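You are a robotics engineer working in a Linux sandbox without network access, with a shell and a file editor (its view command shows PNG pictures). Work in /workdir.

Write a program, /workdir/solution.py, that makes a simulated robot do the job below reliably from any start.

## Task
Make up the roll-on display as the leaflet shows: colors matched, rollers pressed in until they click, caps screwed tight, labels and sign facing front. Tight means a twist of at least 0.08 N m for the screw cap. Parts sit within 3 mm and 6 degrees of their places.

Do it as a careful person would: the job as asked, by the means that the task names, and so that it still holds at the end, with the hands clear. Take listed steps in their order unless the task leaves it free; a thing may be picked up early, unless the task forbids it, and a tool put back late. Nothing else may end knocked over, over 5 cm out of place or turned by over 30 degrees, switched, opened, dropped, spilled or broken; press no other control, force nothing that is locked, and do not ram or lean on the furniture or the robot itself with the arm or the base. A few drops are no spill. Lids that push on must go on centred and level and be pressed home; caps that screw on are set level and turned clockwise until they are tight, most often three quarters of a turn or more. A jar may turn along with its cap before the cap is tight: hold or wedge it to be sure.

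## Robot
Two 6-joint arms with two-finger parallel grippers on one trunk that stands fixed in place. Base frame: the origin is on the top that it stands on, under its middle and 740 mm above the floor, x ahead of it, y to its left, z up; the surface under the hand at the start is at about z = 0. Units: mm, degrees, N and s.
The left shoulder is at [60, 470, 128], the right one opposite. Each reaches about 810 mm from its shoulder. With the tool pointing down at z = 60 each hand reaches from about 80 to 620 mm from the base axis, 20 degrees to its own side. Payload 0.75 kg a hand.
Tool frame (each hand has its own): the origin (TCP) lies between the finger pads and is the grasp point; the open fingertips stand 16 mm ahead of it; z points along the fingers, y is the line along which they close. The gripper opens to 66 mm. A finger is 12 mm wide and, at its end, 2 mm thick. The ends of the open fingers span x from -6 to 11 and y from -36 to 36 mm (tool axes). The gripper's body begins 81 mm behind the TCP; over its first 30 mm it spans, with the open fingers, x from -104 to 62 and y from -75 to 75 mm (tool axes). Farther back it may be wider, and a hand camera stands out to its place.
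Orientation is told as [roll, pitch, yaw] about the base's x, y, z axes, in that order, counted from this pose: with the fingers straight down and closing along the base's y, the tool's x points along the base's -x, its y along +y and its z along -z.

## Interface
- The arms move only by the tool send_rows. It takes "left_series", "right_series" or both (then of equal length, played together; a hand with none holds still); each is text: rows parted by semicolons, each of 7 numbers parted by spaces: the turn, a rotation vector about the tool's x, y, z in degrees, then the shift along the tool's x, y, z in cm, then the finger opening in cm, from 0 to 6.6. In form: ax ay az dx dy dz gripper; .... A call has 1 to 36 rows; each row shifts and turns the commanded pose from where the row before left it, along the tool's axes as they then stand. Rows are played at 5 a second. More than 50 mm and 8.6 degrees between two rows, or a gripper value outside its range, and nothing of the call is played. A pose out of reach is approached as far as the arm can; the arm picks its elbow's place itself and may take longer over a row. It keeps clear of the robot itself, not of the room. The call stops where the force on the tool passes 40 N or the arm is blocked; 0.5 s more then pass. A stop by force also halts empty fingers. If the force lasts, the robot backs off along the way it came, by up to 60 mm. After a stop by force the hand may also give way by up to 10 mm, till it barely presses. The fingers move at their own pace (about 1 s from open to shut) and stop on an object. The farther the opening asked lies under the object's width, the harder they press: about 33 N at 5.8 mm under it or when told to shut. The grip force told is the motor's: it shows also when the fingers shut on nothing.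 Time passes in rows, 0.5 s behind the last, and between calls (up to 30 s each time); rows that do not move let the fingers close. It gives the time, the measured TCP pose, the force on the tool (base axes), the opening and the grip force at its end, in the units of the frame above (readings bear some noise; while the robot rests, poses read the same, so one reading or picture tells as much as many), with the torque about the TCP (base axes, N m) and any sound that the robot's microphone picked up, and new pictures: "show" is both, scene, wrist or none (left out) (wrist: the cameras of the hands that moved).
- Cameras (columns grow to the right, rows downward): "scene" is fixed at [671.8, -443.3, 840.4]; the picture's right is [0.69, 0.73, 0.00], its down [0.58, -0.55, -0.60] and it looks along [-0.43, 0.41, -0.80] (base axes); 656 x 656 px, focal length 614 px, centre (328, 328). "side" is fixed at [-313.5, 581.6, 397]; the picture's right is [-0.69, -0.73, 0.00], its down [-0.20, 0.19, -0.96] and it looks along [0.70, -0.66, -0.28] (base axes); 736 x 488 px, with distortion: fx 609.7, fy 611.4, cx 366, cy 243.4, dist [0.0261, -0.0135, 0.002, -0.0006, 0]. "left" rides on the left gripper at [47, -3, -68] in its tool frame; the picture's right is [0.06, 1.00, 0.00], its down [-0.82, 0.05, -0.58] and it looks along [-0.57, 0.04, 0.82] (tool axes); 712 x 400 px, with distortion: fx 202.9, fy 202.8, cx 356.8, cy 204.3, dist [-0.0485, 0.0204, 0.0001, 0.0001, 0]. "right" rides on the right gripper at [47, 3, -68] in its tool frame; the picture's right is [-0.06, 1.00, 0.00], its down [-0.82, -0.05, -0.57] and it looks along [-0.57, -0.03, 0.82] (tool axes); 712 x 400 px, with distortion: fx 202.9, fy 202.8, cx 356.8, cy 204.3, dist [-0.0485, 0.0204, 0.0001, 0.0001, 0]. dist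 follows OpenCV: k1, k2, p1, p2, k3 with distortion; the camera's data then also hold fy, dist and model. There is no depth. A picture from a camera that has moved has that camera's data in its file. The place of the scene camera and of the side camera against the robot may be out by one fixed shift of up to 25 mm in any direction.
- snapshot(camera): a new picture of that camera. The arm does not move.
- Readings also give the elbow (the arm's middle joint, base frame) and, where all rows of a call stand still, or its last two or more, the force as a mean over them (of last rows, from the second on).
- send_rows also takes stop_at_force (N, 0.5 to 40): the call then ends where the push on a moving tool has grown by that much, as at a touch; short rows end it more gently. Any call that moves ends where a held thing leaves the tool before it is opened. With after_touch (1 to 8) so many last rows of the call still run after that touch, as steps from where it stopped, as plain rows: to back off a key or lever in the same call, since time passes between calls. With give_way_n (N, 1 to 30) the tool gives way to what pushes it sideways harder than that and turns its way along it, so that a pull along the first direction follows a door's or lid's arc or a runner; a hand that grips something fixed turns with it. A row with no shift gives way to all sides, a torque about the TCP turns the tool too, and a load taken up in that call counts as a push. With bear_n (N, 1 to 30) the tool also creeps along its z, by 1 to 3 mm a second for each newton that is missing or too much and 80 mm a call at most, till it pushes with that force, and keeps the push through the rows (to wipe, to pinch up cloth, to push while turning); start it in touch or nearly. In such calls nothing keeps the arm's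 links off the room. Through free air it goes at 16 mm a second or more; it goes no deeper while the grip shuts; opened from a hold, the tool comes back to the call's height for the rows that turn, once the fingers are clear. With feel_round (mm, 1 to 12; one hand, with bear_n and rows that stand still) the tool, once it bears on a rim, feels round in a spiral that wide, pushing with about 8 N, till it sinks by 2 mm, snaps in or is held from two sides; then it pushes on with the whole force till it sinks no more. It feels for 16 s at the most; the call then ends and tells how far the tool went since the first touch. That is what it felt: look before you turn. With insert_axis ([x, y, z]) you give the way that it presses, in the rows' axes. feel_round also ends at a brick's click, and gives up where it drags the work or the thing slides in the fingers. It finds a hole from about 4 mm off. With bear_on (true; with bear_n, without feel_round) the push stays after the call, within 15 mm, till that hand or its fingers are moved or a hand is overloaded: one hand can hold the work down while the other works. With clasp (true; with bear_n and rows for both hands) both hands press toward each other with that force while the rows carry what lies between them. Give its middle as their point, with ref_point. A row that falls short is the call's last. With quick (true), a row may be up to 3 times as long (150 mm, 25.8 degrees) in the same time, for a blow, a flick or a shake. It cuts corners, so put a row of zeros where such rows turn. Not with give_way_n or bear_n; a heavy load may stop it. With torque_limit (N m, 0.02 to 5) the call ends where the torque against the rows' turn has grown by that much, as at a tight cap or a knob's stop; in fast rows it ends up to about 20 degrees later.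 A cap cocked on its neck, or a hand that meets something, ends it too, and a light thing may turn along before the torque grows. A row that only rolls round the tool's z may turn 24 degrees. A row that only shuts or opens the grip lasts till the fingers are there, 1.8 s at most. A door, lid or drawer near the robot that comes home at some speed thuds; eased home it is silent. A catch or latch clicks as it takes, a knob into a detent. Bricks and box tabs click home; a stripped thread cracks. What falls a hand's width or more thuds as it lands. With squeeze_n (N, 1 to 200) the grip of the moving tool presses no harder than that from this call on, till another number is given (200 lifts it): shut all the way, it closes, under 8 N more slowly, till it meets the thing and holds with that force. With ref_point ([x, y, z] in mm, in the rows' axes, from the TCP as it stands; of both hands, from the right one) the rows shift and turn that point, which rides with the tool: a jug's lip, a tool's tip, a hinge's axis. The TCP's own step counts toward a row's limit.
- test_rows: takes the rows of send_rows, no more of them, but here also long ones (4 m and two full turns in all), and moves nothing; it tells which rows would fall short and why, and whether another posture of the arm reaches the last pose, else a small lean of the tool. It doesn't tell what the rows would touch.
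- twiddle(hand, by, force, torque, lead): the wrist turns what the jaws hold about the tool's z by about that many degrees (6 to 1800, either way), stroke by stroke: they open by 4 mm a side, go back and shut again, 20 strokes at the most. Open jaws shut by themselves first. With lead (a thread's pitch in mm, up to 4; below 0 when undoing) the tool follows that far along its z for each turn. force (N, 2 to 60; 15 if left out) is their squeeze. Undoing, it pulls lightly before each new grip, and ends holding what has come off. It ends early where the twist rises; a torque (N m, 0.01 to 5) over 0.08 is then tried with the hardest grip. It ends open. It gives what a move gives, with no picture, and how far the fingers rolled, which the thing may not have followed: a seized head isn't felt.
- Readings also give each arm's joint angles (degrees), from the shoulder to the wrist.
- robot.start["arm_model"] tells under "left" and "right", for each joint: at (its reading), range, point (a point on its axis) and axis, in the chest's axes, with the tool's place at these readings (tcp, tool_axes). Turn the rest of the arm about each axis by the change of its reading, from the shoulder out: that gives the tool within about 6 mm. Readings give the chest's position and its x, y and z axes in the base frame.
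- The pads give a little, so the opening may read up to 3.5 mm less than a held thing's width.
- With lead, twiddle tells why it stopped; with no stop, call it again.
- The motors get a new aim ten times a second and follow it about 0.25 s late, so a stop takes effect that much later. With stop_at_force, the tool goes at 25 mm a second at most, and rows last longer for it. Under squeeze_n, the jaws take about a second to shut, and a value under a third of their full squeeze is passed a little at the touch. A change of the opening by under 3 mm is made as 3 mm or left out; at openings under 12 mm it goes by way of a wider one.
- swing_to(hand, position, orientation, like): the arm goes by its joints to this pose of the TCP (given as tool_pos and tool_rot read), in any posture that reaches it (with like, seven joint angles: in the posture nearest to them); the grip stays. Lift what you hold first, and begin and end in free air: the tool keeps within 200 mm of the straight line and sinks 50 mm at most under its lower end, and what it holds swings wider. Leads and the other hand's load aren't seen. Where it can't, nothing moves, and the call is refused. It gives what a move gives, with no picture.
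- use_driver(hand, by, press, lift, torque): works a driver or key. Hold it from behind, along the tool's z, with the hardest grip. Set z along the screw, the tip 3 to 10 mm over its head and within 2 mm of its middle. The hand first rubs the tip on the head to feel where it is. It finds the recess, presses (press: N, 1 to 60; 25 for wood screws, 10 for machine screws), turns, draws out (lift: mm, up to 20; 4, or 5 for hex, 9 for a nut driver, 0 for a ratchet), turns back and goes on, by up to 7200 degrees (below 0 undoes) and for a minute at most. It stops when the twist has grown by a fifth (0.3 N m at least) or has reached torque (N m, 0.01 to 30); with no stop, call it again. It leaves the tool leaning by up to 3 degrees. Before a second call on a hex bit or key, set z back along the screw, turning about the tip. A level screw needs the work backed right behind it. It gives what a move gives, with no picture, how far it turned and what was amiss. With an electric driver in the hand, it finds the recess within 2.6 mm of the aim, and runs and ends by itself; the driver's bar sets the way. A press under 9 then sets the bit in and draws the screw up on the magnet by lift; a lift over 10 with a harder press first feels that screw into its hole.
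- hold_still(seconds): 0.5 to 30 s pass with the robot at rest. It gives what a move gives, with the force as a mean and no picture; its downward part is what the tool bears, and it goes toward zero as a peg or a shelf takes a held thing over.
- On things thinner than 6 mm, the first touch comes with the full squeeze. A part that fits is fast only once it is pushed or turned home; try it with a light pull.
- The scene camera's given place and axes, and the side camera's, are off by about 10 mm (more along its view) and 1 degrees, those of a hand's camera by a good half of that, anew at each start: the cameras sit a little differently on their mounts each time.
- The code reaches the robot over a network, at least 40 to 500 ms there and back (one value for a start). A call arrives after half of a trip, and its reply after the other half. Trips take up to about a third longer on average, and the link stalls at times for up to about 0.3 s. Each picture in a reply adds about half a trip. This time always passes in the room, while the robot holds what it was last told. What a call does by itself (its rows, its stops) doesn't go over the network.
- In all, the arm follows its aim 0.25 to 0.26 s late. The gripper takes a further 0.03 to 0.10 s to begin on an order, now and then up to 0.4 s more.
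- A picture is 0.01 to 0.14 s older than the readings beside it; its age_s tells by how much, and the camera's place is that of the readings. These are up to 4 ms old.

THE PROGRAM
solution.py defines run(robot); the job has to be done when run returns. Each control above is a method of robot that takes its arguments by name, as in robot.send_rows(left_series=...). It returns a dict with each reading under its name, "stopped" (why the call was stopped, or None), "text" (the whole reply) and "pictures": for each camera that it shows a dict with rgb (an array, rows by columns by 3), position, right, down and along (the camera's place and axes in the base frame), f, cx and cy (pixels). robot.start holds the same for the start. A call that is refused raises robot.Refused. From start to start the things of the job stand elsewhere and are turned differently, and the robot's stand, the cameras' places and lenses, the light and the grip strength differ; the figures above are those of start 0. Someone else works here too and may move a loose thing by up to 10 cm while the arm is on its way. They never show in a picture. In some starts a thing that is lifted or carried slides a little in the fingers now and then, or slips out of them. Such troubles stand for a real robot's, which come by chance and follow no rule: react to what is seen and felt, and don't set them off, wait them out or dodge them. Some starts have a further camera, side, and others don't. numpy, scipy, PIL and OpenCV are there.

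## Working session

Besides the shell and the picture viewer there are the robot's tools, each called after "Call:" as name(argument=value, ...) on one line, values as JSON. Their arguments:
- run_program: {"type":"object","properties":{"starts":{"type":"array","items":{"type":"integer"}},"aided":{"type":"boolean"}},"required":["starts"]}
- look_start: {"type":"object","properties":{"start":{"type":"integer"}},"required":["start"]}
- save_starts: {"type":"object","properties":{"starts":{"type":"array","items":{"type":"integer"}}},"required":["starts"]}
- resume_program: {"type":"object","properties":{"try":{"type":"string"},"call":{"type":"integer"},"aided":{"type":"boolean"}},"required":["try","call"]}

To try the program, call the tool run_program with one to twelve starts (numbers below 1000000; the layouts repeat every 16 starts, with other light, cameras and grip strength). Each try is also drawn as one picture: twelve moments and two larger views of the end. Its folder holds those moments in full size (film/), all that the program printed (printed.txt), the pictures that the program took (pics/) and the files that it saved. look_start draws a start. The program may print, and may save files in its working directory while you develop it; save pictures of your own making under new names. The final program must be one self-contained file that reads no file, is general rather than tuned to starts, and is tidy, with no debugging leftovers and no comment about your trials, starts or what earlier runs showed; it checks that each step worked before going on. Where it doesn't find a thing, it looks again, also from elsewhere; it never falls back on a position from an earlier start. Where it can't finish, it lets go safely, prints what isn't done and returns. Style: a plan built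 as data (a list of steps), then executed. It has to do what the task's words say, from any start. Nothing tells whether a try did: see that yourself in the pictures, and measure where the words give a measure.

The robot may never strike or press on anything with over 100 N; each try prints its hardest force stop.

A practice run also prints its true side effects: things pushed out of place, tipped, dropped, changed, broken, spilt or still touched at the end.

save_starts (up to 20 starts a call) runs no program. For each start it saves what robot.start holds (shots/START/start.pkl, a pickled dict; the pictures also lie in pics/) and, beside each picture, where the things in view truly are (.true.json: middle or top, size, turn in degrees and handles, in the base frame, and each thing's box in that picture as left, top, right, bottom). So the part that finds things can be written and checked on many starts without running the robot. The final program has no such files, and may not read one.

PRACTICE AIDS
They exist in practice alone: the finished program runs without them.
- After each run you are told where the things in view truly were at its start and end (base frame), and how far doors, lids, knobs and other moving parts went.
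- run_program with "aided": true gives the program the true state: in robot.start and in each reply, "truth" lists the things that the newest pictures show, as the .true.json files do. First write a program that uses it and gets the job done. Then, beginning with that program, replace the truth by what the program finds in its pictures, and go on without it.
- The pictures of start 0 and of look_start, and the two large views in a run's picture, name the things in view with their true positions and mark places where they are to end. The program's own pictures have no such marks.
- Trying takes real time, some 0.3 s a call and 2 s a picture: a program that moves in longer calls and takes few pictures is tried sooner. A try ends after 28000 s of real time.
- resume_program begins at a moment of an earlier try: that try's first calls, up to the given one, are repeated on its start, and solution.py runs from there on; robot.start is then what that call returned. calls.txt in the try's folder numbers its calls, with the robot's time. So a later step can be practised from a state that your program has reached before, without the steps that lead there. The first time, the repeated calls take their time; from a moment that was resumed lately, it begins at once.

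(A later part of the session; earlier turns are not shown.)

```bash
cd /workdir; cat src/70_handling.py
```

```text
# ---------------------------------------------------------------------------- grasps and transfers

SPINS = spin(Z, np.arange(24) * 15 * DEG)
PADS = shift(PAD_X, 0, FINGERTIP - 6)
HOVER, NUDGE = 42.0, 24.0


class Grips:
    """The ways to hold a part: tool poses in its frame, with tilts, widths and costs.

    A place gives the pads' contact (x, z) on the part, its depth behind the fingertips, a cost and
    the tilts. Where a length is given, the part may also be pinched by its ends.
    """

    def __init__(self, width, places, spins=range(24), length=None):
        rows = [(shift(x, 0, z) @ tool_pose((0, 0, 0), 0, tilt * DEG) @ shift(-PAD_X, 0, depth - FINGERTIP),
                 tilt, depth, width, cost) for x, z, depth, cost, tilts in places for tilt in tilts]
        rows += [(shift(z=length / 2) @ spin(X, side * np.pi / 2) @ pose(FINGERS_DOWN)
                  @ shift(-PAD_X, 0, 6 - FINGERTIP), 90, 6, length, 4) for side in (1, -1) if length]
        self.poses, self.tilts, self.depths, self.widths, self.costs = map(np.array, zip(*rows))
        self.spins, self.openings = np.isin(np.arange(24), spins), self.widths + np.where(self.depths < 3, 4, 6.5)


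COARSE, FINE = (-105, -90, -75, *range(0, 121, 15)), range(-110, 121, 10)
GRIPS = {'bottle': Grips(30, [(0, 38, 7, 0, COARSE), (0, 51, 6, .8, COARSE)], (0, 6, 12, 18)),
         'plug': Grips(17.5, [(0, 17, 6.5, 0, FINE), (0, 17, 4, 1.5, FINE)]
                       + [(x, 19.5, 2.2, 7, (-10, 0, 10)) for x in (0, -3, 3)], length=27),
         'cap': Grips(27, [(0, 22, 9, 0, FINE), (0, 22, 5, 1.5, FINE), (0, 12, 7, 3, (-150, -135, 135, 150))], length=34),
         'sign': Grips(6, [(x, 122, 6, cost, range(0, 61, 10)) for x, cost in ((0, 0), (-15, .3), (-30, 1))], (6, 18))}


class Leg:
    """One carry: the arm, the grip's number and pose in the part's frame, and the part's two poses."""

    def __init__(self, cost, arm, number, grip, source, target):
        self.cost, self.arm, self.number, self.grip = cost, arm, number, grip
        self.source, self.target = source, target


class Handling(Workplace):
    """Examines, picks up, carries and sets down any part."""

    def hold_costs(self, arm, part, T, things, hover=HOVER):
        """Cost of holding a part at a pose, for each grip and spin; infinite where it can't be done."""
        grips = GRIPS[part.kind]
        tools = T @ SPINS @ grips.poses[:, None]
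        costs = np.full(tools.shape[:2], np.inf)
        for opening in set(grips.openings):
            good = (grips.spins & (grips.openings == opening)[:, None] & (tools[..., 2, 2] < .2)
                    & (np.abs(tools[..., 2, 1]) < .3))
            q = arm.ik(tools[good])
            q = np.stack([q] + [arm.ik(shift(z=h) @ tools[good], q) for h in (hover / 3, hover)], 1)
            good[good] = reached = ~np.isnan(q).any((1, 2))
            q, own = q[reached], tools[good]
            gaps = arm_clearance(arm, q, opening, things[1:]).min(1)
            above_table = clearance(carried(own, hand_balls(opening)), things[:1])
            costs[good] = (posture_cost(q).max(1) + 2 * np.abs(q[:, 0] - q[:, 2]).max(1) ** 2
                           + 3 * np.abs(own[:, 2, 1]) + .8 * angle_between(own[:, :3, 2], -Z) ** 2
                           + sum(3 * ((own[:, :3, :3] * F[:3, :3]).sum((1, 2)) > 2.85) for F in part.failed_at)
                           + np.where((gaps < (.8 if opening > grips.widths.min() + 5 else -.6)) | (above_table < 0), np.inf, 6 / (np.maximum(gaps, 0) + 1))
                           + np.maximum(4 - base_gap(arm, own) / 4, 0) ** 2 / 3)
        return costs

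    @staticmethod
    def best_leg(arm, part, source, source_costs, target, target_costs):
        """The cheapest grip for both ends; a round part may be spun on the way."""
        grips = GRIPS[part.kind]
        if not grips.spins.all():
            total = source_costs + target_costs + grips.costs[:, None]
            g, s = np.unravel_index(total.argmin(), total.shape)
            return Leg(total[g, s], arm, g, SPINS[s] @ grips.poses[g], source, target)
        total = source_costs.min(1) + target_costs.min(1) + grips.costs
        g = total.argmin()
        return Leg(total[g], arm, g, grips.poses[g],
                   source @ SPINS[source_costs[g].argmin()], target @ SPINS[target_costs[g].argmin()])

    def free_spots(self, part, things):
        """Free places on the table, those in easy reach of both arms first."""
        spots = level_grid(np.arange(100, 420, 20.0), np.arange(-400, 401, 20.0), 0).reshape(-1, 3)
        room = clearance(np.c_[spots + Z * 12, np.zeros(len(spots))][:, None], things[1:])
        costs = 40 / np.maximum(room, 1) + np.abs(spots[:, 1]) / 90 + norm(spots - part.middle) / 600 + 150 / spots[:, 0]
        off_row, chosen = (np.abs(apply(inv(self.rack), spots)[:, :2]) > (100, 250)).any(1), []
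        for k in np.argsort(costs):
            if room[k] > 32 and off_row[k] and all(norm(spots[k] - other) > 45 for other in chosen):
                chosen.append(spots[k])
        return chosen

    def lift_for(self, part, T):
        """How high a part must rise to come clear of what it stands in."""
        return HOVER + 16 * (self.ground(T[:3, 3]) == POCKET_FLOOR and T[2, 3] < RACK_TOP)

    def can_carry(self, part, leg, things):
        ends = [leg.arm.ik(shift(z=self.lift_for(part, T)) @ T @ leg.grip) for T in (leg.source, leg.target)]
        with contextlib.suppress(NoWay):
            return not np.isnan(ends).any() and self.carrying_route(
                leg.arm, *ends, part, inv(leg.grip), GRIPS[part.kind].widths[leg.number], things)

    def plan_transfer(self, part, goal, liking=0.0, away_from=None, without=()):
        """The first leg of the best way to the goal, and whether it is the only one.

        liking holds an extra cost at the goal for each grip. Without a goal, any free spot will do
        that isn't near the place to keep away from.
        """
        things = self.obstacles(without=[part, *without])
        first = {arm: self.hold_costs(arm, part, part.pose, things, self.lift_for(part, part.pose))
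                 for arm in self.arms}
        if not any(np.isfinite(costs).any() for costs in first.values()):
            raise NoWay(f'no grip on the {part.name} was found')
        best, direct = (np.inf, None), False
        if goal is not None:
            last = {arm: self.hold_costs(arm, part, goal, things, self.lift_for(part, goal)) + np.reshape(liking, (-1, 1))
                    for arm in self.arms}
            trial = {arm: costs.copy() for arm, costs in last.items()}
            for _ in range(8):
                leg = min((self.best_leg(arm, part, part.pose, first[arm], goal, trial[arm]) for arm in self.arms),
                          key=lambda leg: leg.cost)
                if np.isfinite(leg.cost) and self.can_carry(part, leg, things):
                    best, direct = (leg.cost, leg), True
                    break
                trial[leg.arm][leg.number] = np.inf
        ways = {'bottle': [(h, way) for h in range(0, 360, 30) for way in {False, is_lying(part.pose)}],
                'sign': []}.get(part.kind, [(0, False)] + [(h, True) for h in range(0, 360, 30)])
        spots = [spot for spot in self.free_spots(part, things) if away_from is None or norm(spot - away_from) > 150]
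        for count, spot in enumerate(spots[:14]):
            if best[0] < 6 + .7 * count + .15 * count ** 2:
                break
            for heading, lying in ways:
                rest = resting(part.kind, *spot[:2], heading * DEG, lying)
                there = {arm: self.hold_costs(arm, part, rest, things) for arm in self.arms}
                leg = min((self.best_leg(arm, part, part.pose, first[arm], rest, there[arm]) for arm in self.arms),
                          key=lambda leg: leg.cost)
                onward = 0 if goal is None else min(
                    self.best_leg(arm, part, rest, there[arm], goal, last[arm]).cost for arm in self.arms)
                cost = 3 + leg.cost + onward + {'cap': (0, 1), 'bottle': (0, 12), 'plug': (3, 0)}[part.kind][int(lying)]
                if cost < best[0] and self.can_carry(part, leg, things):
                    best, direct = (cost, leg), False
        if not np.isfinite(best[0]):
            raise NoWay(f'no way to carry the {part.name} was found')
        leg = best[1]
        note('plan', part.name, leg.arm.name, 'direct' if direct else 'relay', round(best[0], 2), 'grip', leg.number, 'tilts', [round(np.degrees(np.arctan2(-(T @ leg.grip)[2, 0], -(T @ leg.grip)[2, 2]))) for T in (leg.source, leg.target)], leg.target[:3, 3]) #D
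        return leg, direct

    # ------------------------------------------------------------------------ examining

    def search_near(self, views, part):
        """The best score and pose of a part near its known place, in close views."""
        kind, color = part.kind, part.color
        found = self.search_seat(views, part) + search_part(
            views, kind, color, self.ground, lambda place: norm((place - part.middle)[:2]) < 40 and self.may_lie(part, place), True)
        T = fit_part(views, kind, color, part.pose, CLOSE_UP)[0]
        found.append((agreement(views, kind, color, T), T))
        note('locate', part.name, len(views), [(round(s, 2), middle_of(part.kind, T).round(1), is_lying(T)) for s, T in sorted(found, key=lambda f: -f[0])[:2]]) #D
        return max(found, key=lambda option: option[0])

    def look_round(self, part, wish, views):
        """A picture of a part from a direction other than those of some views."""
        return self.look_at(part.middle, lambda d: wish(d) + sum(
            4 * (angle_between(d, view.eye - part.middle) < 25 * DEG) for view in views), [part])

    def locate(self, part):
        """Find a part's exact pose in a close picture, or in two where one leaves doubt."""
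        for _ in range(4):
            part.missed |= part.pose is None
            self.find_missed()
            if part.pose is None:
                raise Trouble(f'the {part.name} is not to be found')
            slant, views = (0 if is_lying(part.pose) else 20 if part.kind == 'cap' else 42) * DEG, []
            for _ in range(2):
                views.append(self.look_round(part, lambda d: 3.5 * np.abs(angle_between(d, Z) - slant), views))
                score, T = self.search_near([clearer(view, part.kind, part.color, part.pose) for view in views], part)
                if score > (.74 if part.kind == 'bottle' else .8) and is_lying(T) == is_lying(part.pose):
                    break
            part.missed = score < .5
            if not part.missed:
                same = norm(middle_of(part.kind, T) - part.middle) < 10
                part.pose, part.views = T, views + part.views[:6] * int(same)
                return
        raise Trouble(f'the {part.name} is not where it seemed to be')

    def locate_sign(self):
        """Find the sign's exact pose, in its holder or in the rack, from two sides of its front."""
        sign = self.sign
        for attempt in range(3):
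            if sign.pose is not None:
                views = [self.look_at(apply(sign.pose, Z * 85), lambda d: 5 * angle_between(d, sign.pose[:3, :3] @ way),
                                      [sign], distances=(170, 210)) for way in ((-1, .6, .7), (-1, -.3, .7))]
                seen = search_sign(views, sign.pose)
                note('sign', None if seen is None else log6(inv(sign.pose) @ seen) / ([DEG] * 3 + [1] * 3)) #D
                if seen is not None:
                    sign.pose, sign.missed = seen, False
                    return True
            if attempt == 0 and sign.pose is not None:
                sign.pose = sign.pose @ spin(Z, np.pi)
            else:
                self.find_sign([view for arm in self.arms for view in self.survey(arm, SURVEY + SECOND_SURVEY, self.look)])
        raise Trouble('the sign is not to be found')

    def weigh_ends(self, part, aligned):
        """The evidence of the views that have a free sight of the part's nearer end."""
        things, ends = self.obstacles(without=[part]), apply(part.pose, [0 * Z, SHAPES[part.kind].height * Z])
        if part.kind == 'cap':
            aligned = [(view, T) for view, T in aligned if all(
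                self.in_sight(view.eye, ends[norm(ends - view.eye).argmin()] + 7 * way, things) for way in (X, -X, Y, -Y))]
        return end_evidence(aligned, part.kind, part.color)

    def examine(self, part):
        """Locate a part and look round it till its top is known; tells whether its front is known too."""
        if part.kind == 'sign':
            return self.locate_sign()
        self.locate(part)
        kind, color, views = part.kind, part.color, []
        for doubt in (.9, .9, .9, .9, .5, .2, .2):
            aligned = [(view, fit_part([view], kind, color, part.pose, CLOSE_UP)[0]) for view in part.views]
            evidence = np.inf
            if is_lying(part.pose) or kind == 'cap':
                evidence = self.weigh_ends(part, aligned)
                note('end', round(evidence, 2)) #D
            if evidence < -doubt:
                part.pose = fit_part(part.views[:1], kind, color, turned_round(kind, part.pose), CLOSE_UP)[0]
                if kind == 'bottle':
                    continue
            if abs(evidence) <= doubt:
                wanted = np.array([Z, Z] if kind == 'bottle' else [part.pose[:3, 2], -part.pose[:3, 2]])
            elif kind != 'bottle':
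                return True
            else:
                shares = logo_shares(aligned, color)
                note('logo', shares) #D
                unseen = np.isnan(shares)
                if np.nan_to_num(shares).max() > .35 or unseen.sum() == 1:
                    part.pose = part.pose @ Bottle.sides[np.where(unseen, .35, shares).argmax()]
                    return True
                if is_lying(part.pose):
                    return False
                wanted = -(part.pose @ Bottle.sides)[unseen | ~unseen.any(), :3, 0]
            views.append(self.look_round(part, lambda d: -5 * np.clip(d @ wanted.T, 0, .65).sum(1), views))
            part.views.append(views[-1])
        raise Trouble(f'it is not clear which way the {part.name} faces')

    def refit(self, view, part, T, spread, frame=None):
        """A part's pose fitted near T, or None where the view doesn't show it there."""
        if part.kind == 'sign':
            return fit_sign([view], T, spread, T @ shift(z=100))
        kind = 'head' if part.kind == 'plug' and self.on_bottle(part) else part.kind
        view = clearer(view, kind, part.color, T)
        T, count = fit_part([view], kind, part.color, T, spread, frame)
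        score = agreement([view], kind, part.color, T)
        note('  refit', part.name, count, round(score, 2)) #D
        return T if count >= 12 and score > .35 else None

    # ------------------------------------------------------------------------ picking

    def widest_opening(self, arm, part, T, width):
< truncated lines 256-285 >
... place')
            if any(other.missed and norm(other.middle - part.middle) < 260 for other in self.lying_about()):
                raise Trouble('something nearby has been moved')
            if height == hover and part.kind != 'sign' and is_lying(seen):
                self.check_heading(part, view, seen)
            note('  hover', log6(seen @ inv(source))[:3] / DEG, seen[:3, 3] - source[:3, 3]) #D
            part.pose = source = seen
        goal = arm.leaned(source @ grip, 6)
        arm.settle(arm.leaned(shift(z=14) @ goal, 6), 1.0, 2.5, PADS[:3, 3])
        arm.move(goal, 10)
        arm.settle(goal, 1.2, 1.2, PADS[:3, 3], 3)
        note('  at', log6(inv(goal) @ arm.tool)[:3] / DEG, (arm.tool @ PADS - goal @ PADS)[:3, 3], arm.tool[2, 3]) #D
        return source

    def pick(self, part, leg):
        """Take a part as planned and lift it."""
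        arm, width = leg.arm, GRIPS[part.kind].widths[leg.number]
        part.failed_at.append(leg.source @ leg.grip)
        source = self.close_in(arm, part, leg.source, leg.grip, width)
        arm.fingers(0)
        note('  shut', arm.opening, arm.reply[arm.name + '_finger_force']) #D
        off = log6(inv(arm.tool @ PADS) @ source @ leg.grip @ PADS) * [0, 1, 0, 1, 0, 1]
        arm.held, arm.source, arm.width = part, source, width
        arm.grasp = PADS @ exp6(off) @ inv(PADS) @ inv(leg.grip)
        part.seated, part.views = False, []
        if abs(arm.opening - width + 1) > 3.5:
            self.let_go(arm, source)
            raise Trouble(f'the grip on the {part.name} is not right')
        part.failed_at.pop()
        arm.move(arm.leaned(shift(z=self.lift_for(part, source)) @ source @ leg.grip, 12), 12)
        self.check_grasp(arm, self.look(arm))

    def check_grasp(self, arm, view):
        """Measure how the part lies in the fingers now; it may have slid or turned."""
        part, T, pads = arm.held, arm.tool @ arm.grasp, arm.tool @ PADS
        if arm.opening < arm.width / 3:
            raise Trouble(f'the {part.name} slipped out of the fingers')
        seen = T if part.kind == 'sign' else self.fit_in_hand(view, part, T, pads)
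        aside = apply(inv(pads), apply(seen, np.clip(apply(inv(seen), pads[:3, 3]), 0, None) * Z))[1]
        seen = pads @ shift(y=np.clip(aside, -.6, .6) - aside) @ inv(pads) @ seen
        change = log6(inv(pads) @ seen @ inv(T) @ pads) #D
        note('  in hand', change[:3] / DEG, change[3:], arm.opening) #D
        arm.grasp = inv(arm.tool) @ seen
        if abs(arm.opening - arm.width + 1) > 4:
            raise Trouble(f'the {part.name} slid in the fingers')

    @staticmethod
    def fit_in_hand(view, part, T, pads):
        """A held part's pose: near T, or wherever it has slid or turned to between the pads."""
        def measure(view, now, reach):
            return joined(measure_outline(view, kind, color, now, reach),
                          *[measure_silhouette(view, SHAPES[kind], now, min(reach, 3))] * (kind in SEATS))

        def score(now):
            return max(overlap(shown, kind, color, now)[0] for shown in views)

        kind, color, half = part.kind, part.color, SHAPES[part.kind].height / 2
        view = clearer(view, kind, color, T)
        views = [view, view.shaded(pads[:3, 3], color)] if kind in SEATS else [view]
        eye = apply(inv(pads), view.eye)
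        seen = fit_pose([view], measure, T, pads @ spin(Y, np.arctan(eye[0] / eye[2])), IN_HAND)[0]
        note('  held', [round(overlap(shown, kind, color, seen)[0], 2) for shown in views], len(measure(view, seen, 1)[0])) #D
        if score(seen) > .72 and norm(seen[:3, 3] - T[:3, 3]) < 2.5:
            return seen
        options = [(score(seen) + .02, seen)]
        for turn in np.arange(-60, 61, 15) * DEG:
            moves = [pads @ exp6(np.array([0, turn, 0, x * half, 0, z * half])) @ inv(pads) @ T
                     for x in np.linspace(-.8, .8, 9) for z in np.linspace(-.4, 1.1, 11)]
            seen, count = fit_pose([view], measure, max(moves, key=score), pads, SLIPPED, (8, 4, 2, 1, 1))
            if count >= 12 and clearance(np.r_[pads[:3, 3], 0][None], part.blocks(seen)) < 3:
                options.append((score(seen) - .25 * angle_between(seen[:3, 2], T[:3, 2]), seen))
        best, seen = max(options, key=lambda option: option[0])
        note('  SLID', round(best, 2)) #D
        if best < .45:
            raise Trouble(f'the {part.name} is not seen in the fingers')
        return seen

    # ------------------------------------------------------------------------ placing

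    @staticmethod
    def reach(arm, T, near=None):
        q = arm.ik(T, None if near is None or np.isnan(near).any() else near)
        if np.isnan(q).any():
            raise NoWay(f'the {arm.name} arm cannot reach the place')
        return q

    def carry(self, arm, target, height):
        """Bring the held part over its target, and look how it lies in the fingers."""
        tool = target @ inv(arm.grasp)
        self.travel(arm, self.reach(arm, arm.leaned(shift(z=height) @ tool, 12), arm.ik(tool)))
        view = self.look(arm)
        self.check_grasp(arm, view)
        return view

    @staticmethod
    def steer(arm, target, across=.7, along=1.5):
        """Bring the held part to a pose, minding its foot."""
        arm.settle(target @ inv(arm.grasp), across, along, arm.grasp[:3, 3])

    def withdraw(self, arm, part, width):
        """Open the fingers a little and lift the hand off."""
        tool = arm.tool
        arm.fingers(max(self.widest_opening(arm, part, tool, width), arm.opening + 6))
        arm.move(arm.leaned(shift(z=20) @ tool, 12), 8)
        arm.move(arm.leaned(shift(z=HOVER) @ tool, 12), 12)

    def let_go(self, arm, T):
        part, arm.held = arm.held, None
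        part.pose = T
        self.withdraw(arm, part, arm.width)

    @staticmethod
    def touch_down(arm, target, above, below):
        """Lower the held part in small steps till it rests on something; gives its height over the target."""
        start = arm.force[2]
        for height in np.arange(above, -below - .1, -2.5):
            arm.move(shift(z=height) @ target @ inv(arm.grasp), 6)
            reached = (arm.tool @ arm.grasp)[2, 3] - target[2, 3]
            note('  touch', height, (arm.tool @ arm.grasp)[:3, 3] - target[:3, 3], arm.force) #D
            if reached - height > 3 or arm.force[2] - start > 9:
                arm.follow([arm.q])
                break
        return reached

    def set_down(self, arm, target, above=3):
        """Lower the held part on to a level place, from some height on gently, and let go."""
        self.steer(arm, shift(z=above + 6) @ target, 2.5, 2.5)
        self.touch_down(arm, target, above, 7)
        self.let_go(arm, target)

    def relay(self, part, leg):
        self.pick(part, leg)
        self.carry(leg.arm, leg.target, HOVER)
        self.set_down(leg.arm, leg.target)

    def nudge(self, part):
        """Roll or slide a lying part away from what it lies against, with the closed fingertips."""
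        shape, things, options = SHAPES[part.kind], self.obstacles(without=[part]), []
        bite, lift, tilt, roll, flip = (grid.ravel() for grid in np.meshgrid(
            (-2, 1.5, 5), (0, shape.radius / 2), np.arange(-60, 61, 15) * DEG, np.arange(0, 31, 10) * DEG, (1, -1)))
        for heading in np.arange(24) * 15 * DEG:
            way = rot(Z * heading) @ X
            room = clearance(carried(pose(place=np.outer((0, NUDGE / 2, NUDGE), way)) @ part.pose, part.balls()), things[1:])
            if min(room[1:]) < room[0] - .5:
                continue
            along = np.clip(abs(way @ part.pose[:3, 2]), .01, .99)
            back = min(shape.radius / np.sqrt(1 - along ** 2), shape.height / 2 / along)
            tools = (pose(place=part.middle - np.outer(back + 2.3 - bite, way) + np.outer(lift, Z))
                     @ spin(np.cross(Z, way), roll) @ spin(Z, heading + flip * np.pi / 2) @ spin(-Y, tilt)
                     @ pose(FINGERS_DOWN) @ shift(-PAD_X, 0, -FINGERTIP))
            for arm in self.arms:
                q = arm.ik(tools)
                q = np.stack([q] + [arm.ik(pose(place=step) @ tools, q) for step in (Z * 14, Z * HOVER, way * NUDGE)], 1)
                good = np.flatnonzero(~np.isnan(q).any((1, 2)))
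                gaps = arm_clearance(arm, q[good], 0, things).min(1)
                costs = (posture_cost(q[good]).max(1) + (bite / 3 + lift / 3 + 3 * roll + tilt ** 2)[good] + 3 * along
                         + np.where(gaps < .3, np.inf, 6 / (np.maximum(gaps, 0) + 1)) - min(room[2], 30) / 5
                         + (room[2] < room[0] + 8) * (12 - 5 * way @ unit(arm.shoulder - part.middle)))
                options += [(cost, arm, T, way) for cost, T in zip(costs, tools[good]) if np.isfinite(cost)]
        if not options or not is_lying(part.pose):
            raise NoWay(f'the {part.name} cannot be taken where it lies')
        cost, arm, T, way = min(options, key=lambda option: option[0])
        note('nudge', part.name, arm.name, round(cost, 1), way, T[:3, 2], T[:3, 3]) #D
        grip = inv(part.pose) @ T
        moved = pose(place=way * NUDGE) @ self.close_in(arm, part, part.pose, grip, 0)
        arm.move(arm.leaned(moved @ grip, 6), 4)
        arm.move(arm.leaned(shift(z=HOVER) @ moved @ grip, 12), 12)
        part.pose, part.views = moved, []

    def unblock(self, part, goal):
        """Make room to take a part: move a loose neighbor away, or else nudge the part itself."""
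        near = sorted((other for other in self.lying_about() if other is not part and other.kind in SHAPES
                       and not other.seated and not self.on_bottle(other) and norm(other.middle - part.middle) < 170),
                      key=lambda other: norm(other.middle - part.middle))
        for other, gone in [(other, [other]) for other in near] + [(other, near) for other in near]:
            with contextlib.suppress(NoWay):
                self.plan_transfer(part, goal, without=gone)
                self.examine(other)
                return self.relay(other, self.plan_transfer(other, None, away_from=part.middle)[0])
        if part.kind == 'sign':
            raise NoWay('the sign cannot be taken where it stands')
        self.nudge(part)

    def move_aside(self, part):
        for _ in range(4):
            self.examine(part)
            try:
                leg = self.plan_transfer(part, None)[0]
            except NoWay:
                self.unblock(part, None)
                continue
            return self.relay(part, leg)
        raise Trouble(f'the {part.name} could not be moved aside')

    def fetch(self, part, goal, liking=0.0):
        """Take a part so that it can be set at the goal, by way of a free spot if need be."""
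        for _ in range(6):
            wanted = goal if self.examine(part) else None
            try:
                leg, direct = self.plan_transfer(part, wanted, liking)
            except NoWay:
                self.unblock(part, wanted)
                continue
            if direct:
                self.pick(part, leg)
                return leg
            self.relay(part, leg)
        raise Trouble(f'the {part.name} could not be brought near its place')

    # ------------------------------------------------------------------------ after a trouble

    def put_aside(self, arm):
        """Set down whatever an arm holds, in the grip as it is, on a free spot."""
        part = arm.held
        try:
            self.check_grasp(arm, self.look(arm))
        except Trouble:
            self.note_losses()
        if arm.held:
            part.pose, things, options = arm.tool @ arm.grasp, self.obstacles(arm), []
            rests = [arm.source] + [resting(part.kind, *spot[:2], heading * DEG, lying)
                                    for spot in (self.free_spots(part, things) if part.kind in SHAPES else ())
                                    for heading in range(0, 360, 30) for lying in (False, True)]
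            for rest in rests:
                targets = rest @ SPINS[::{'bottle': 6, 'sign': 24}.get(part.kind, 1)]
                tools = targets @ inv(arm.grasp)
                q = np.stack([arm.ik(shift(z=height) @ tools) for height in (1.5, HOVER)], 1)
                for k in np.flatnonzero(~np.isnan(q).any((1, 2)) & (tools[:, 2, 2] < .2) & (np.abs(tools[:, 2, 1]) < .3)):
                    if arm_clearance(arm, q[k], arm.opening + 7, things).min() > 0:
                        unsteady = is_lying(rest) != (part.kind == 'plug')
                        options.append((posture_cost(q[k, 0]) + norm(rest[:3, 3] - part.middle) / 100 + 6 * unsteady, targets[k]))
            for spot in self.free_spots(part, things) if part.kind in SHAPES else ():
                balls = carried(part.pose, part.balls())
                target = pose(place=spot - part.middle * [1, 1, 0] - Z * (balls[:, 2] - balls[:, 3]).min()) @ part.pose
                q = arm.ik(target @ inv(arm.grasp))
                if not np.isnan(q).any() and arm_clearance(arm, q, arm.opening + 7, things) > 0:
                    options.append((20 + norm(spot - part.middle) / 100, target))
            if not options:
                raise Trouble(f'there is no place to put the {part.name} down')
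            target = min(options, key=lambda option: option[0])[1]
            self.travel(arm, self.reach(arm, arm.leaned(shift(z=self.lift_for(part, target)) @ target @ inv(arm.grasp), 12)))
            self.set_down(arm, target, 20)

    def note_losses(self):
        for arm in self.arms:
            part = arm.held
            if part and arm.opening < arm.width / 3:
                part.pose, part.missed, arm.held = arm.tool @ arm.grasp, True, None

    def free_hand(self, arm):
        """Raise a hand well above the table, and set down what it holds."""
        if not arm.held and arm.opening > 3 and arm.grip < arm.opening - 1:
            arm.fingers(min(arm.opening + 8, OPEN))
        low = (arm.tool @ arm.grasp if arm.held else arm.tool)[2, 3]
        wanted = 45 + (self.ground(arm.tool[:3, 3]) if arm.held else 60)
        if self.calibrated and (np.abs(apply(inv(self.rack), arm.tool[:3, 3])[:2]) < (30, 190)).all():
            wanted = max(wanted, 115 if arm.held else 140)
        if low < wanted:
            arm.move(arm.leaned(shift(z=wanted - low) @ arm.tool, 12), 10)
        if arm.held:
            self.put_aside(arm)

    def recover(self):
        """After a trouble: both hands empty and well above the table."""
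        for arm in self.arms:
            for _ in range(3):
                try:
                    arm.call('hold_still', seconds=.5)
                    self.note_losses()
                    self.free_hand(arm)
                    break
                except Trouble as trouble:
                    print(f'Could not free the {arm.name} hand at this try: {trouble}')
                    note('TROUBLE in recovery', trouble) #D
```

```bash
cd /workdir; cat src/40_arm.py src/50_room.py; sed -n 1,200p src/60_scene.py
```

```text
# ---------------------------------------------------------------------------- arms

OPEN, PAD_X, FINGERTIP = 66.0, 3.4, 16.6
SAG = np.array([0, 1.1, .62, 2, 2.7, 0]) * DEG
FRICTION = np.array([.2, .52, .46, .16, .27, .22]) * DEG
LOAD_FRICTION = np.array([0, .48, 0, 0, 0, 0]) * DEG
STILL = np.array([.05, .07, .07, .15, .12, .2]) * DEG


class Arm:
    """One arm: its readings, its calibration, and moves that allow for sag and friction."""

    def __init__(self, robot, name):
        self.robot, self.name = robot, name
        self.side = 1 if name == 'left' else -1
        self.signs = np.array([-self.side, 1, 1, -self.side, 1, -self.side])
        self.shoulder = np.array([60, 470 * self.side, 128.0])
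        self.parked = tool_pose((300, 450 * self.side, 270))
        self.offsets, self.trim = np.zeros(6), np.zeros(6)
        self.read(robot.start)
        along = unit(np.array([-.5736, .0344 * self.side, .8184]))
        down = unit(np.cross(along, [.06 * self.side, .998, 0]))
        self.nominal_mount = pose(np.stack([np.cross(down, along), down, along], 1),
                                  (47, -2.85 * self.side, -68.5))
        self.mount = self.nominal_mount
        self.aim, self.grip = None, OPEN
        self.held = self.grasp = self.source = self.width = None

    def read(self, reply):
        """Take the readings over; the told tool pose refines the rounded joint angles."""
        self.reply, self.opening = reply, reply[self.name + '_opening']
        self.force, self.torque = np.array(reply[self.name + '_force']), np.array(reply[self.name + '_ft_torque'])
        self.heard = str(reply.get('heard', ''))
        q = np.array(reply[self.name + '_joint angles'])[[0, 1, 3, 4, 5, 6]] * DEG * self.signs
        frames = link_frames(self.shoulder, q)
        told = Rotation.from_euler('xyz', reply[self.name + '_tool_rot'], degrees=True).as_matrix()
        error = np.r_[Rotation.from_matrix(told @ FINGERS_DOWN @ frames[6, :3, :3].T).as_rotvec(),
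                      reply[self.name + '_tool_pos'] - frames[6, :3, 3]]
        weight = np.array([573] * 3 + [10] * 3)
        self.q = q + np.linalg.lstsq(np.vstack([jacobian(frames) * weight[:, None], 573 * np.eye(6)]),
                                     np.r_[error * weight, np.zeros(6)], rcond=None)[0]

    def frames(self, q):
        return link_frames(self.shoulder, q + self.offsets)

    def fk(self, q):
        return self.frames(q)[..., 6, :, :]

    def ik(self, T, near=None):
        q = joint_angles(self.shoulder, T, None if near is None else near + self.offsets) - self.offsets
        return np.where(((q > JOINT_LOW) & (q < JOINT_HIGH)).all(-1, keepdims=True), q, np.nan)

    @property
    def tool(self):
        return self.fk(self.q)

    def leaned(self, T, most):
        """The pose leaned about the fingertips, no more than it takes to bring it within reach."""
        tips = pose(place=apply(T, Z * FINGERTIP))
        axis = unit(np.cross(Z, self.shoulder - T[:3, 3]))
        poses = tips @ spin(axis, np.arange(0, most + .1, 1.5) * DEG) @ inv(tips) @ T
        reached = ~np.isnan(self.ik(poses)[:, :5]).any(1)
        return poses[reached.argmax()]

    def call(self, control, **options):
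        try:
            self.read(getattr(self.robot, control)(**options))
        except self.robot.Refused as refusal:
            self.aim = None
            raise NoWay(f'the {self.name} arm refuses: {refusal}') from refusal

    def send(self, steps, **options):
        """Play rows of (turn, shift) in the tool's frame, with the grip as it is."""
        rows = [' '.join(f'{v:.5f}' for v in (*step[:3] / DEG, *step[3:] / 10, self.grip / 10)) for step in steps]
        self.call('send_rows', **{self.name + '_series': ';'.join(rows)}, **options)

    def look(self):
        self.send(np.zeros((1, 6)), show='wrist')
        return View(self, self.reply['pictures'][self.name])

    def lead(self, q, heading):
        """How far each joint's aim must lie beyond q for the joint to come to rest there."""
        frames = self.frames(q)
        joints = frames[:6, :3, 3]
        axes = jacobian(frames)[:3].T
        load = sum(share * dot(np.cross(frames[k, :3, 3] - joints, -Z), axes) * (np.arange(6) < k)
                   for k, share in ((2, .3), (4, .25), (5, .45))) / 300
        return -SAG * load + self.trim + heading * (FRICTION + LOAD_FRICTION * np.abs(load))

    def swing(self, aim):
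        """Go to a joint aim by an absolute command, which makes the commanded pose known."""
        T = link_frames(self.shoulder, aim)[6]
        R = T[:3, :3] @ FINGERS_DOWN
        yaw = np.arctan2(R[1, 0], R[0, 0])
        rest = rot(-Z * yaw) @ R
        angles = [np.arctan2(-rest[1, 2], rest[1, 1]), np.arctan2(-rest[2, 0], rest[0, 0]), yaw]
        self.call('swing_to', hand=self.name, position=T[:3, 3].tolist(), orientation=np.degrees(angles).tolist(),
                  like=np.insert(aim * self.signs / DEG, 2, 0).tolist())
        self.aim = None if self.reply['stopped'] else aim

    def play(self, aims, pace=30.0):
        """Send the commanded pose through joint aims, at most pace mm a row."""
        if self.aim is None:
            self.swing(self.q + self.lead(self.q, 0))
            if self.aim is None:
                raise Trouble(f'the {self.name} arm is blocked')
        path = [self.aim]
        for aim in aims:
            ends = link_frames(self.shoulder, np.linspace(path[-1], aim, 9))[:, 6]
            steps = log6(inv(ends[:-1]) @ ends[1:])
            count = 8 * max(norm(steps[:, 3:]).max() / pace, norm(steps[:, :3]).max() / (7.5 * DEG),
                            np.abs(aim - path[-1]).max() / (8 * 9 * DEG))
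            path += list(np.linspace(path[-1], aim, int(count) + 2)[1:])
        poses = link_frames(self.shoulder, np.array(path))[:, 6]
        steps, self.aim = log6(inv(poses[:-1]) @ poses[1:]), None
        for first in range(0, len(steps), 36):
            self.send(steps[first:first + 36])
            if self.reply['stopped']:
                raise Trouble(f'the {self.name} arm was stopped: {self.reply["stopped"]}')
            if 'out of reach' in self.reply['text'] and np.abs(self.q - path[min(first + 36, len(steps))]).max() > 5 * DEG:
                raise NoWay(f'the {self.name} arm falls short')
        self.aim = path[-1]

    def follow(self, path, pace=30.0):
        """Move the joints through a path in free air."""
        aims, last = [], self.q
        for q in path:
            heading = np.sign(q - last) * (np.abs(q - last) > STILL)
            if np.abs(q - last).max() > 1.5 * DEG:
                aims.append(last + self.lead(last, .7 * heading))
            aims.append(q + self.lead(q, heading))
            last = q
        self.play(aims, pace)
        self.trim += .12 * np.clip(last - self.q, -.4 * DEG, .4 * DEG)

    def line(self, goal, spacing=25.0):
        """Joint path of a straight tool move from here to a pose."""
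        step, path = log6(inv(self.tool) @ goal), [self.q]
        count = int(max(norm(step[3:]) / spacing, norm(step[:3]) / (10 * DEG))) + 1
        for k in range(count):
            path.append(self.ik(self.tool @ exp6(step * (k + 1) / count), path[-1]))
            if np.isnan(path[-1]).any():
                raise NoWay(f'the {self.name} arm cannot reach along its line')
        return path[1:]

    def move(self, goal, pace=20.0):
        self.follow(self.line(goal), pace)

    def settle(self, goal, across=.8, along=2.0, point=(0, 0, 0), tries=8):
        """Correct the tool's pose until a point on it is right, level and in height."""
        for done in range(tries):
            error = apply(goal, point) - apply(self.tool, point)
            turn = norm(log6(inv(self.tool) @ goal)[:3])
            in_touch = done and norm(error) > 3 and self.force @ unit(error) < -9
            if in_touch or (norm(error[:2]) < across and abs(error[2]) < along and turn < .8 * DEG):
                return
            self.move(goal)

    def fingers(self, opening, squeeze=200):
        self.grip = opening
        self.send(np.zeros((1, 6)), squeeze_n=squeeze)

# ---------------------------------------------------------------------------- clearance

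def block(T, low, high, rounding=0.0):
    """An obstacle: a box in a frame, its upright edges rounded."""
    return T @ pose(place=np.add(low, high) / 2), np.subtract(high, low) / 2, rounding


def corners(blocks, margin):
    signs = np.array(list(itertools.product((1, -1), repeat=3)))
    return np.vstack([apply(T, signs * (half + margin)) for T, half, _ in blocks])


def hand_balls(opening):
    """Balls (x, y, z, radius) that cover the hand; those of its body include a margin."""
    slices = ((15, -2, 8.5, 1.3, 1.3), (9, -4.3, 9.8, 3, 2.4), (2, -6.8, 11.2, 4.8, 3.5),
              (-8, -10.5, 13.3, 7.5, 5.2), (-21, -15, 16, 11, 7.5), (-36, -22, 27, 14, 11),
              (-52, -29, 36, 15, 14), (-70, -30, 37, 17, 16))
    fingers = [(x, s * (opening / 2 + y), z, r) for z, low, high, y, r in slices
               for x in np.linspace(low + r, high - r, 3) for s in (1, -1)]
    body = [(x, y, -96, 22) for x in (-30, -4, 21, 47) for y in (-60, -30, 0, 30, 60)]
    return np.array(fingers + body + [(47, 0, -73, 18), (-77, 0, -108, 35), (-50, 0, -125, 35),
                                      (0, 0, -140, 45), (0, 0, -200, 50)], float)


def clearance(balls, obstacles):
    """Least gap between the obstacles and each set of balls."""
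    flat = balls.reshape(-1, 4)
    gaps = np.full(len(flat), 60.0)
    for T, half, rounding in obstacles:
        local = np.abs((flat[:, :3] - T[:3, 3]) @ T[:3, :3]) - half
        near = np.flatnonzero((local[:, 0] < 110) & (local[:, 1] < 110) & (local[:, 2] < 110))
        level, upright = local[near, :2] + rounding, local[near, 2]
        level = norm(np.maximum(level, 0)) + np.minimum(level.max(1), 0) - rounding
        gap = np.hypot(np.maximum(level, 0), np.maximum(upright, 0)) + np.minimum(np.maximum(level, upright), 0)
        gaps[near] = np.minimum(gaps[near], gap - flat[near, 3])
    return gaps.reshape(balls.shape[:-1]).min(-1)


def carried(T, balls):
    places = apply(T, balls[:, :3])
    return np.concatenate([places, np.broadcast_to(balls[:, 3:], places.shape[:-1] + (1,))], -1)


def arm_clearance(arm, q, opening, obstacles, load=None):
    """Least gap of arm, hand and load (balls in the tool's frame) for each set of joint angles."""
    frames = arm.frames(q)
    hand = carried(frames[..., 6, :, :], hand_balls(opening) if load is None
                   else np.vstack([hand_balls(opening), load]))
    links = np.concatenate([
        carried(frames[..., 1, :, :], np.array([(0, 0, 200, 55), (0, 0, 300, 60.0)])),
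        carried(frames[..., 2, :, :], np.array([(0, 0, z, 50.0) for z in (0, 80, 160, 240)]))], -2)
    return np.min([clearance(hand, obstacles), clearance(links, obstacles), base_gap(arm, frames[..., 6, :, :]) + 6], 0)


def base_gap(arm, tools):
    """About how far the hand is from where the robot won't let it near the arm's own base."""
    spheres = np.array([(x, s * y, z, r) for x, y, z, r in ((-4, 28, -109, 173.0), (2, 35, -21, 138.0)) for s in (1, -1)])
    places = apply(tools, spheres[:, :3]) - arm.shoulder * [1, 1, 0]
    return (np.hypot(norm(places[..., :2]), np.maximum(places[..., 2] - 41, 0)) - spheres[:, 3]).min(-1)


def find_route(arm, start, goal, opening, obstacles, risks=(), load=None, level=None):
    """Joint path to a goal: direct where that is clear, else the shortest by lifted waypoints.

    It also leaves out the risks where it can. level is a tool direction that is to stay upright.
    """
    def lifted(q, height):
        return arm.ik(shift(z=height) @ arm.fk(q), q)

    def between(height, out):
        middle = (start + goal) / 2
        T = arm.fk(middle)
        if level is not None:
            up = T[:3, :3] @ level
            T[:3, :3] = rot(unit(np.cross(up, Z)) * angle_between(up, Z)) @ T[:3, :3]
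        T[:3, 3] = (arm.shoulder + (T[:3, 3] - arm.shoulder) * out) * [1, 1, 0] + height * Z
        return arm.ik(T, middle)

    def clear(points, things, wanted, slope):
        path = np.vstack([np.linspace(a, b, int(np.abs(b - a).max() / (2.5 * DEG)) + 2)
                          for a, b in zip(points, points[1:])])
        tools = arm.fk(path)
        if level is not None and (tools[:, 2, :3] @ level).min() < np.cos(25 * DEG):
            return False
        gaps = arm_clearance(arm, path, opening, things, load)
        ramps = [gaps[k] - 1 + slope * norm(tools[:, :3, 3] - tools[k, :3, 3]) for k in (0, -1)]
        return (gaps >= np.minimum(wanted, np.minimum(*ramps))).all()

    starts, goals = ([[]] + [[lifted(q, h)] for h in (35, 80, 140)] for q in (start, goal))
    middles = [[]] + [[between(height, out)] for height in (170, 240, 310) for out in (1, .8)]
    routes = [np.array([start, *a, *b, *c, goal]) for a in starts for b in middles for c in goals]
    routes = sorted((r for r in routes if (r[1:-1, 2] > JOINT_LOW[2] + 5 * DEG).all() and not np.isnan(r).any()),
                    key=lambda r: norm(np.diff(r, axis=0) * [2, 2, 2, .5, .7, .3]).sum())
    for risks, wanted, slope in ((list(risks), 18, .15), ([], 18, .15), ([], 9, .04), ([], 2, 0)):
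        for route in routes:
            if (not risks or clear(route, risks, 5, .1)) and clear(route, obstacles, wanted, slope):
                return list(route[1:])
    raise NoWay(f'no clear way for the {arm.name} arm')


# ---------------------------------------------------------------------------- the workplace

BOXES = {'bottle': (((-15, -15, 0), (15, 15, 64), 2), ((-10, -10, 64), (10, 10, 76), 10)),
         'plug': (((-9.4, -9.4, 0), (9.4, 9.4, 27), 9.4),),
         'cap': (((-13.5, -13.5, 0), (13.5, 13.5, 34), 13.5),),
         'sign': ((*SIGN_BOX, 0),)}
TABLE, POST = ((-500, -900, -100), (900, 900, 0)), ((-70, -55, 0), (55, 55, 900), 50)
WALL, SILL = ((-500, -900, 0), (900, -610, 900)), ((-500, -900, 280), (900, -585, 900))
SLIDE = 14.0  # room left under a carried part, which may slide in the fingers
SURVEY = ((410, 380, 12, 25), (280, 380, 0, 45), (140, 210, -10, 66), (150, 40, -10, 66),
          (280, 130, 0, 66), (410, 130, 12, 66))
SECOND_SURVEY = ((340, 470, 10, 66), (470, 260, 15, 66), (330, 230, 0, 66), (160, 300, -20, 66),
                 (70, 170, -20, 66), (250, 20, 0, 66), (400, 20, 20, 66))
RACK_VIEWS = ((0, 90, 150, 0, 0, 0), (-10, 80, 160, -70, 0, 0), (-70, 40, 170, 0, 30, 0),
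              (-40, 90, 170, -60, 30, 0), (-120, 40, 140, -45, 50, 0), (-20, 150, 180, -20, 0, -25),
              (-20, 100, 170, 0, 0, 20), (-30, 130, 170, 170, -15, 0))


class Part:
    """A part of the display, and what is known about it."""

    def __init__(self, kind, color=None):
        self.kind, self.color = kind, color
        self.name = kind if color is None else f'{COLORS[color]} {kind}'
        self.pose, self.views, self.failed_at = None, [], []
        self.missed, self.seated = True, False

    @property
    def middle(self):
        return apply(self.pose, Z * BOXES[self.kind][-1][1][2] / 2)

    def blocks(self, T=None):
        return [block(self.pose if T is None else T, *box) for box in BOXES[self.kind]]

    def balls(self):
        if self.kind == 'sign':
            return np.array([(0, y, z, 6.0) for y in np.linspace(-51, 51, 8) for z in np.linspace(4, 136, 9)])
        radius = SHAPES[self.kind].radius + 3 * (self.kind == 'bottle')
        heights = np.linspace(radius * .8, SHAPES[self.kind].height - radius * .8, 4)
        return np.array([(0, 0, z, radius) for z in heights])


class Workplace:
    """The arms and everything on the table: finds things, and moves the arms clear of them."""

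    def __init__(self, robot):
        self.robot, self.arms = robot, [Arm(robot, name) for name in ('left', 'right')]
        self.rack = self.leaflet = self.holder = None
        self.parts = {(kind, color): Part(kind, color) for kind in SHAPES for color in range(6)}
        self.sign, self.calibrated = Part('sign'), False
        self.last_eyes = collections.deque([np.zeros(3)], 8)

    def everything(self):
        return [*self.parts.values(), self.sign]

    def lying_about(self):
        held = [arm.held for arm in self.arms]
        return [part for part in self.everything() if part.pose is not None and part not in held]

    def seat(self, part):
        """Where a plug or a cap belongs on its bottle."""
        return self.parts['bottle', part.color].pose @ shift(z=SEATS[part.kind])

    def on_bottle(self, part):
        return (part.pose is not None and part.kind in SEATS and self.parts['bottle', part.color].seated
                and norm(part.pose[:3, 3] - self.seat(part)[:3, 3]) < 7 and part.pose[2, 2] > np.cos(8 * DEG))

    def ground(self, points):
        x, y = np.moveaxis(apply(inv(self.rack), points)[..., :2], -1, 0)
        pocket = (np.abs(x) < POCKET_HALF) & (np.abs(y[..., None] - POCKET_Y).min(-1) < POCKET_HALF)
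        return np.select([pocket, (x > RACK_FRONT) & (x < RACK_BACK) & (np.abs(y) < RACK_HALF),
                          (np.abs(x - STRIP_X) < 20) & (np.abs(y) < 153)], [POCKET_FLOOR, RACK_TOP, STRIP_TOP], 0.0)

    def fixtures(self):
        things = [block(pose(), *box) for box in (TABLE, WALL, SILL, POST)]
        margin = 0 if self.calibrated else 30
        if not self.calibrated:
            things.append(block(pose(), (40, -560, 0), (620, 560, 90 if self.holder is not None else 160)))
        if self.leaflet is None:
            leaflet, half = standing(410 if self.rack is None else self.rack[0, 3] + 100, -60), 330
        else:
            leaflet, half = self.leaflet, LEAFLET_HALF + 12 + margin
        things.append(block(leaflet @ spin(Y, LEAFLET_LEAN), (-5 - margin, -half, -20), (120, half, LEAFLET_LENGTH + 5)))
        if self.holder is not None:
            things.append(block(self.holder, *HOLDER_BOX))
            if not self.calibrated:
                things.append(block(self.holder, (-35, -85, 0), (35, 85, 160)))
        if self.calibrated:
            ends = np.r_[RACK_HALF, np.c_[POCKET_Y + POCKET_HALF, POCKET_Y - POCKET_HALF].ravel(), -RACK_HALF]
            boxes = [((-20, low, 0), (20, high, RACK_TOP)) for high, low in ends.reshape(-1, 2)] + [
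                ((RACK_FRONT, -RACK_HALF, 0), (-POCKET_HALF, RACK_HALF, RACK_TOP)),
                ((POCKET_HALF, -RACK_HALF, 0), (RACK_BACK, RACK_HALF, RACK_TOP)),
                ((-14, -RACK_HALF - 22, 0), (14, RACK_HALF + 22, POCKET_FLOOR - 2)),
                ((STRIP_X - 21, -155, 0), (STRIP_X + 21, 155, STRIP_TOP))]
            things += [block(self.rack, *box) for box in boxes]
        return things

    def obstacles(self, arm=None, without=()):
        """Fixtures and parts, and with an arm given also the other arm."""
        things = self.fixtures() + [b for part in self.lying_about() if part not in without for b in part.blocks()]
        for other in self.arms:
            if arm not in (None, other):
                frames = other.frames(other.q)
                things += [block(frames[1], (-50, -55, 0), (70, 55, 340)), block(frames[2], (-50, -50, -50), (50, 50, 320)),
                           block(frames[6], (-110, -80, -240), (70, 80, -60)), block(frames[6], (-30, -60, -60), (35, 60, 20))]
                if other.held:
                    things += other.held.blocks(frames[6] @ other.grasp)
        return things

    def risks(self):
        """Where a loose thing would be in the way if someone had moved it unseen."""
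        loose = [part for part in self.lying_about() if not part.seated]
        return [block(standing(*part.middle[:2]), (-125, -125, -200), (125, 125, 2 * part.middle[2] + 4), 125)
                for part in loose]

    # ------------------------------------------------------------------------ moving in free air

    @staticmethod
    def carrying_route(arm, start, goal, part, grasp, opening, things):
        load = carried(grasp, part.balls())
        load = np.vstack([load, carried(pose(place=-SLIDE * arm.fk(start)[2, :3]), load)])
        upright = part.kind in ('bottle', 'sign') and all((arm.fk(end) @ grasp)[2, 2] > .95 for end in (start, goal))
        return find_route(arm, start, goal, opening, things, (), load, grasp[:3, 2] if upright else None)

    def travel(self, arm, q):
        """Bring an arm, with what it holds, to joint angles by a clear way."""
        things = self.obstacles(arm)
        if arm.held:
            arm.follow(self.carrying_route(arm, arm.q, q, arm.held, arm.grasp, arm.opening, things), 22)
            return
        opening, home = max(arm.grip, arm.opening), arm.ik(arm.parked)
        try:
            route = find_route(arm, arm.q, q, opening, things, self.risks())
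        except NoWay:
            route = [point for ends in ((arm.q, home), (home, q))
                     for point in find_route(arm, *ends, opening, things, self.risks())]
        arm.follow(route, 35)

    def try_to_go(self, arm, T):
        """Go to a pose, or to one a little higher or nearer; tells whether that was possible."""
        inward = unit((arm.shoulder - T[:3, 3]) * [1, 1, 0])
        poses = pose(place=[inward * d + Z * h for h in (0, 30, 60) for d in (0, 20, 45, 80)]) @ T
        for q in arm.ik(poses):
            if not np.isnan(q).any() and arm_clearance(arm, q, OPEN, self.obstacles(arm)) > 5:
                try:
                    self.travel(arm, q)
                    return True
                except NoWay:
                    continue
        return False

    def park(self, arm):
        if norm(arm.tool[:3, 3] - arm.parked[:3, 3]) > 20:
            self.travel(arm, arm.ik(arm.parked))

    def make_room(self, arm):
        for other in self.arms:
            if other is not arm and not other.held:
                self.park(other)

    # ------------------------------------------------------------------------ looking

    def prepare(self, view):
        """Keep the rack's color patches from being taken for parts."""
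        for color, y in enumerate(POCKET_Y):
            view.hide(apply(self.rack, [(PATCH_X + a, y + b, RACK_TOP) for a in (-9, 9) for b in (-24, 24)]), color)
        return view

    def in_sight(self, eyes, point, things):
        rays = point + np.linspace(.02, .75, 50)[:, None] * (eyes[..., None, :] - point)
        return clearance(np.concatenate([rays, np.ones_like(rays[..., :1])], -1), things) > 0

    def look(self, arm):
        """Take a picture, and note which loose parts it misses at their places."""
        view = self.prepare(arm.look())
        for part in self.lying_about():
            if part.kind in SHAPES and not (part.seated or part.missed) and norm(part.middle - view.eye) < 300:
                score, pixels = overlap(view, part.kind, part.color, part.pose)
                around = part.middle + np.array([X, -X, Y, -Y, Z]) * 8
                if pixels > 80 and score < .03 and (view.classes_of(around) != HIDDEN).all():
                    things = self.obstacles(arm, [part]) + (arm.held.blocks(arm.tool @ arm.grasp) if arm.held else [])
                    part.missed = all(self.in_sight(view.eye, point, things) for point in around)
                    note('missed?', part.name, part.missed) #D
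        return view

    def look_at(self, point, wish, without=(), arms=None, distances=(125, 165, 215, 290)):
        """A picture of a point, from the direction that costs least by wish(directions to the eye).

        Places that were looked from just before are avoided.
        """
        azimuth, slant, distance = (grid.ravel() for grid in np.meshgrid(
            np.arange(0, 360, 20) * DEG, np.array([8, 25, 42, 58, 72]) * DEG, np.array(distances, float)))
        turns = spin(Z, azimuth) @ spin(Y, 12 * DEG - slant) @ pose(FINGERS_DOWN)
        towards = apply(spin(Z, azimuth) @ spin(Y, -slant), [Z])[:, 0]
        eyes, options = point + towards * distance[:, None], []
        free = self.in_sight(eyes, point, self.obstacles(without=without))
        repeats = (norm(eyes[:, None] - np.array(self.last_eyes)) < 40).sum(1)
        for arm in arms or self.arms:
```

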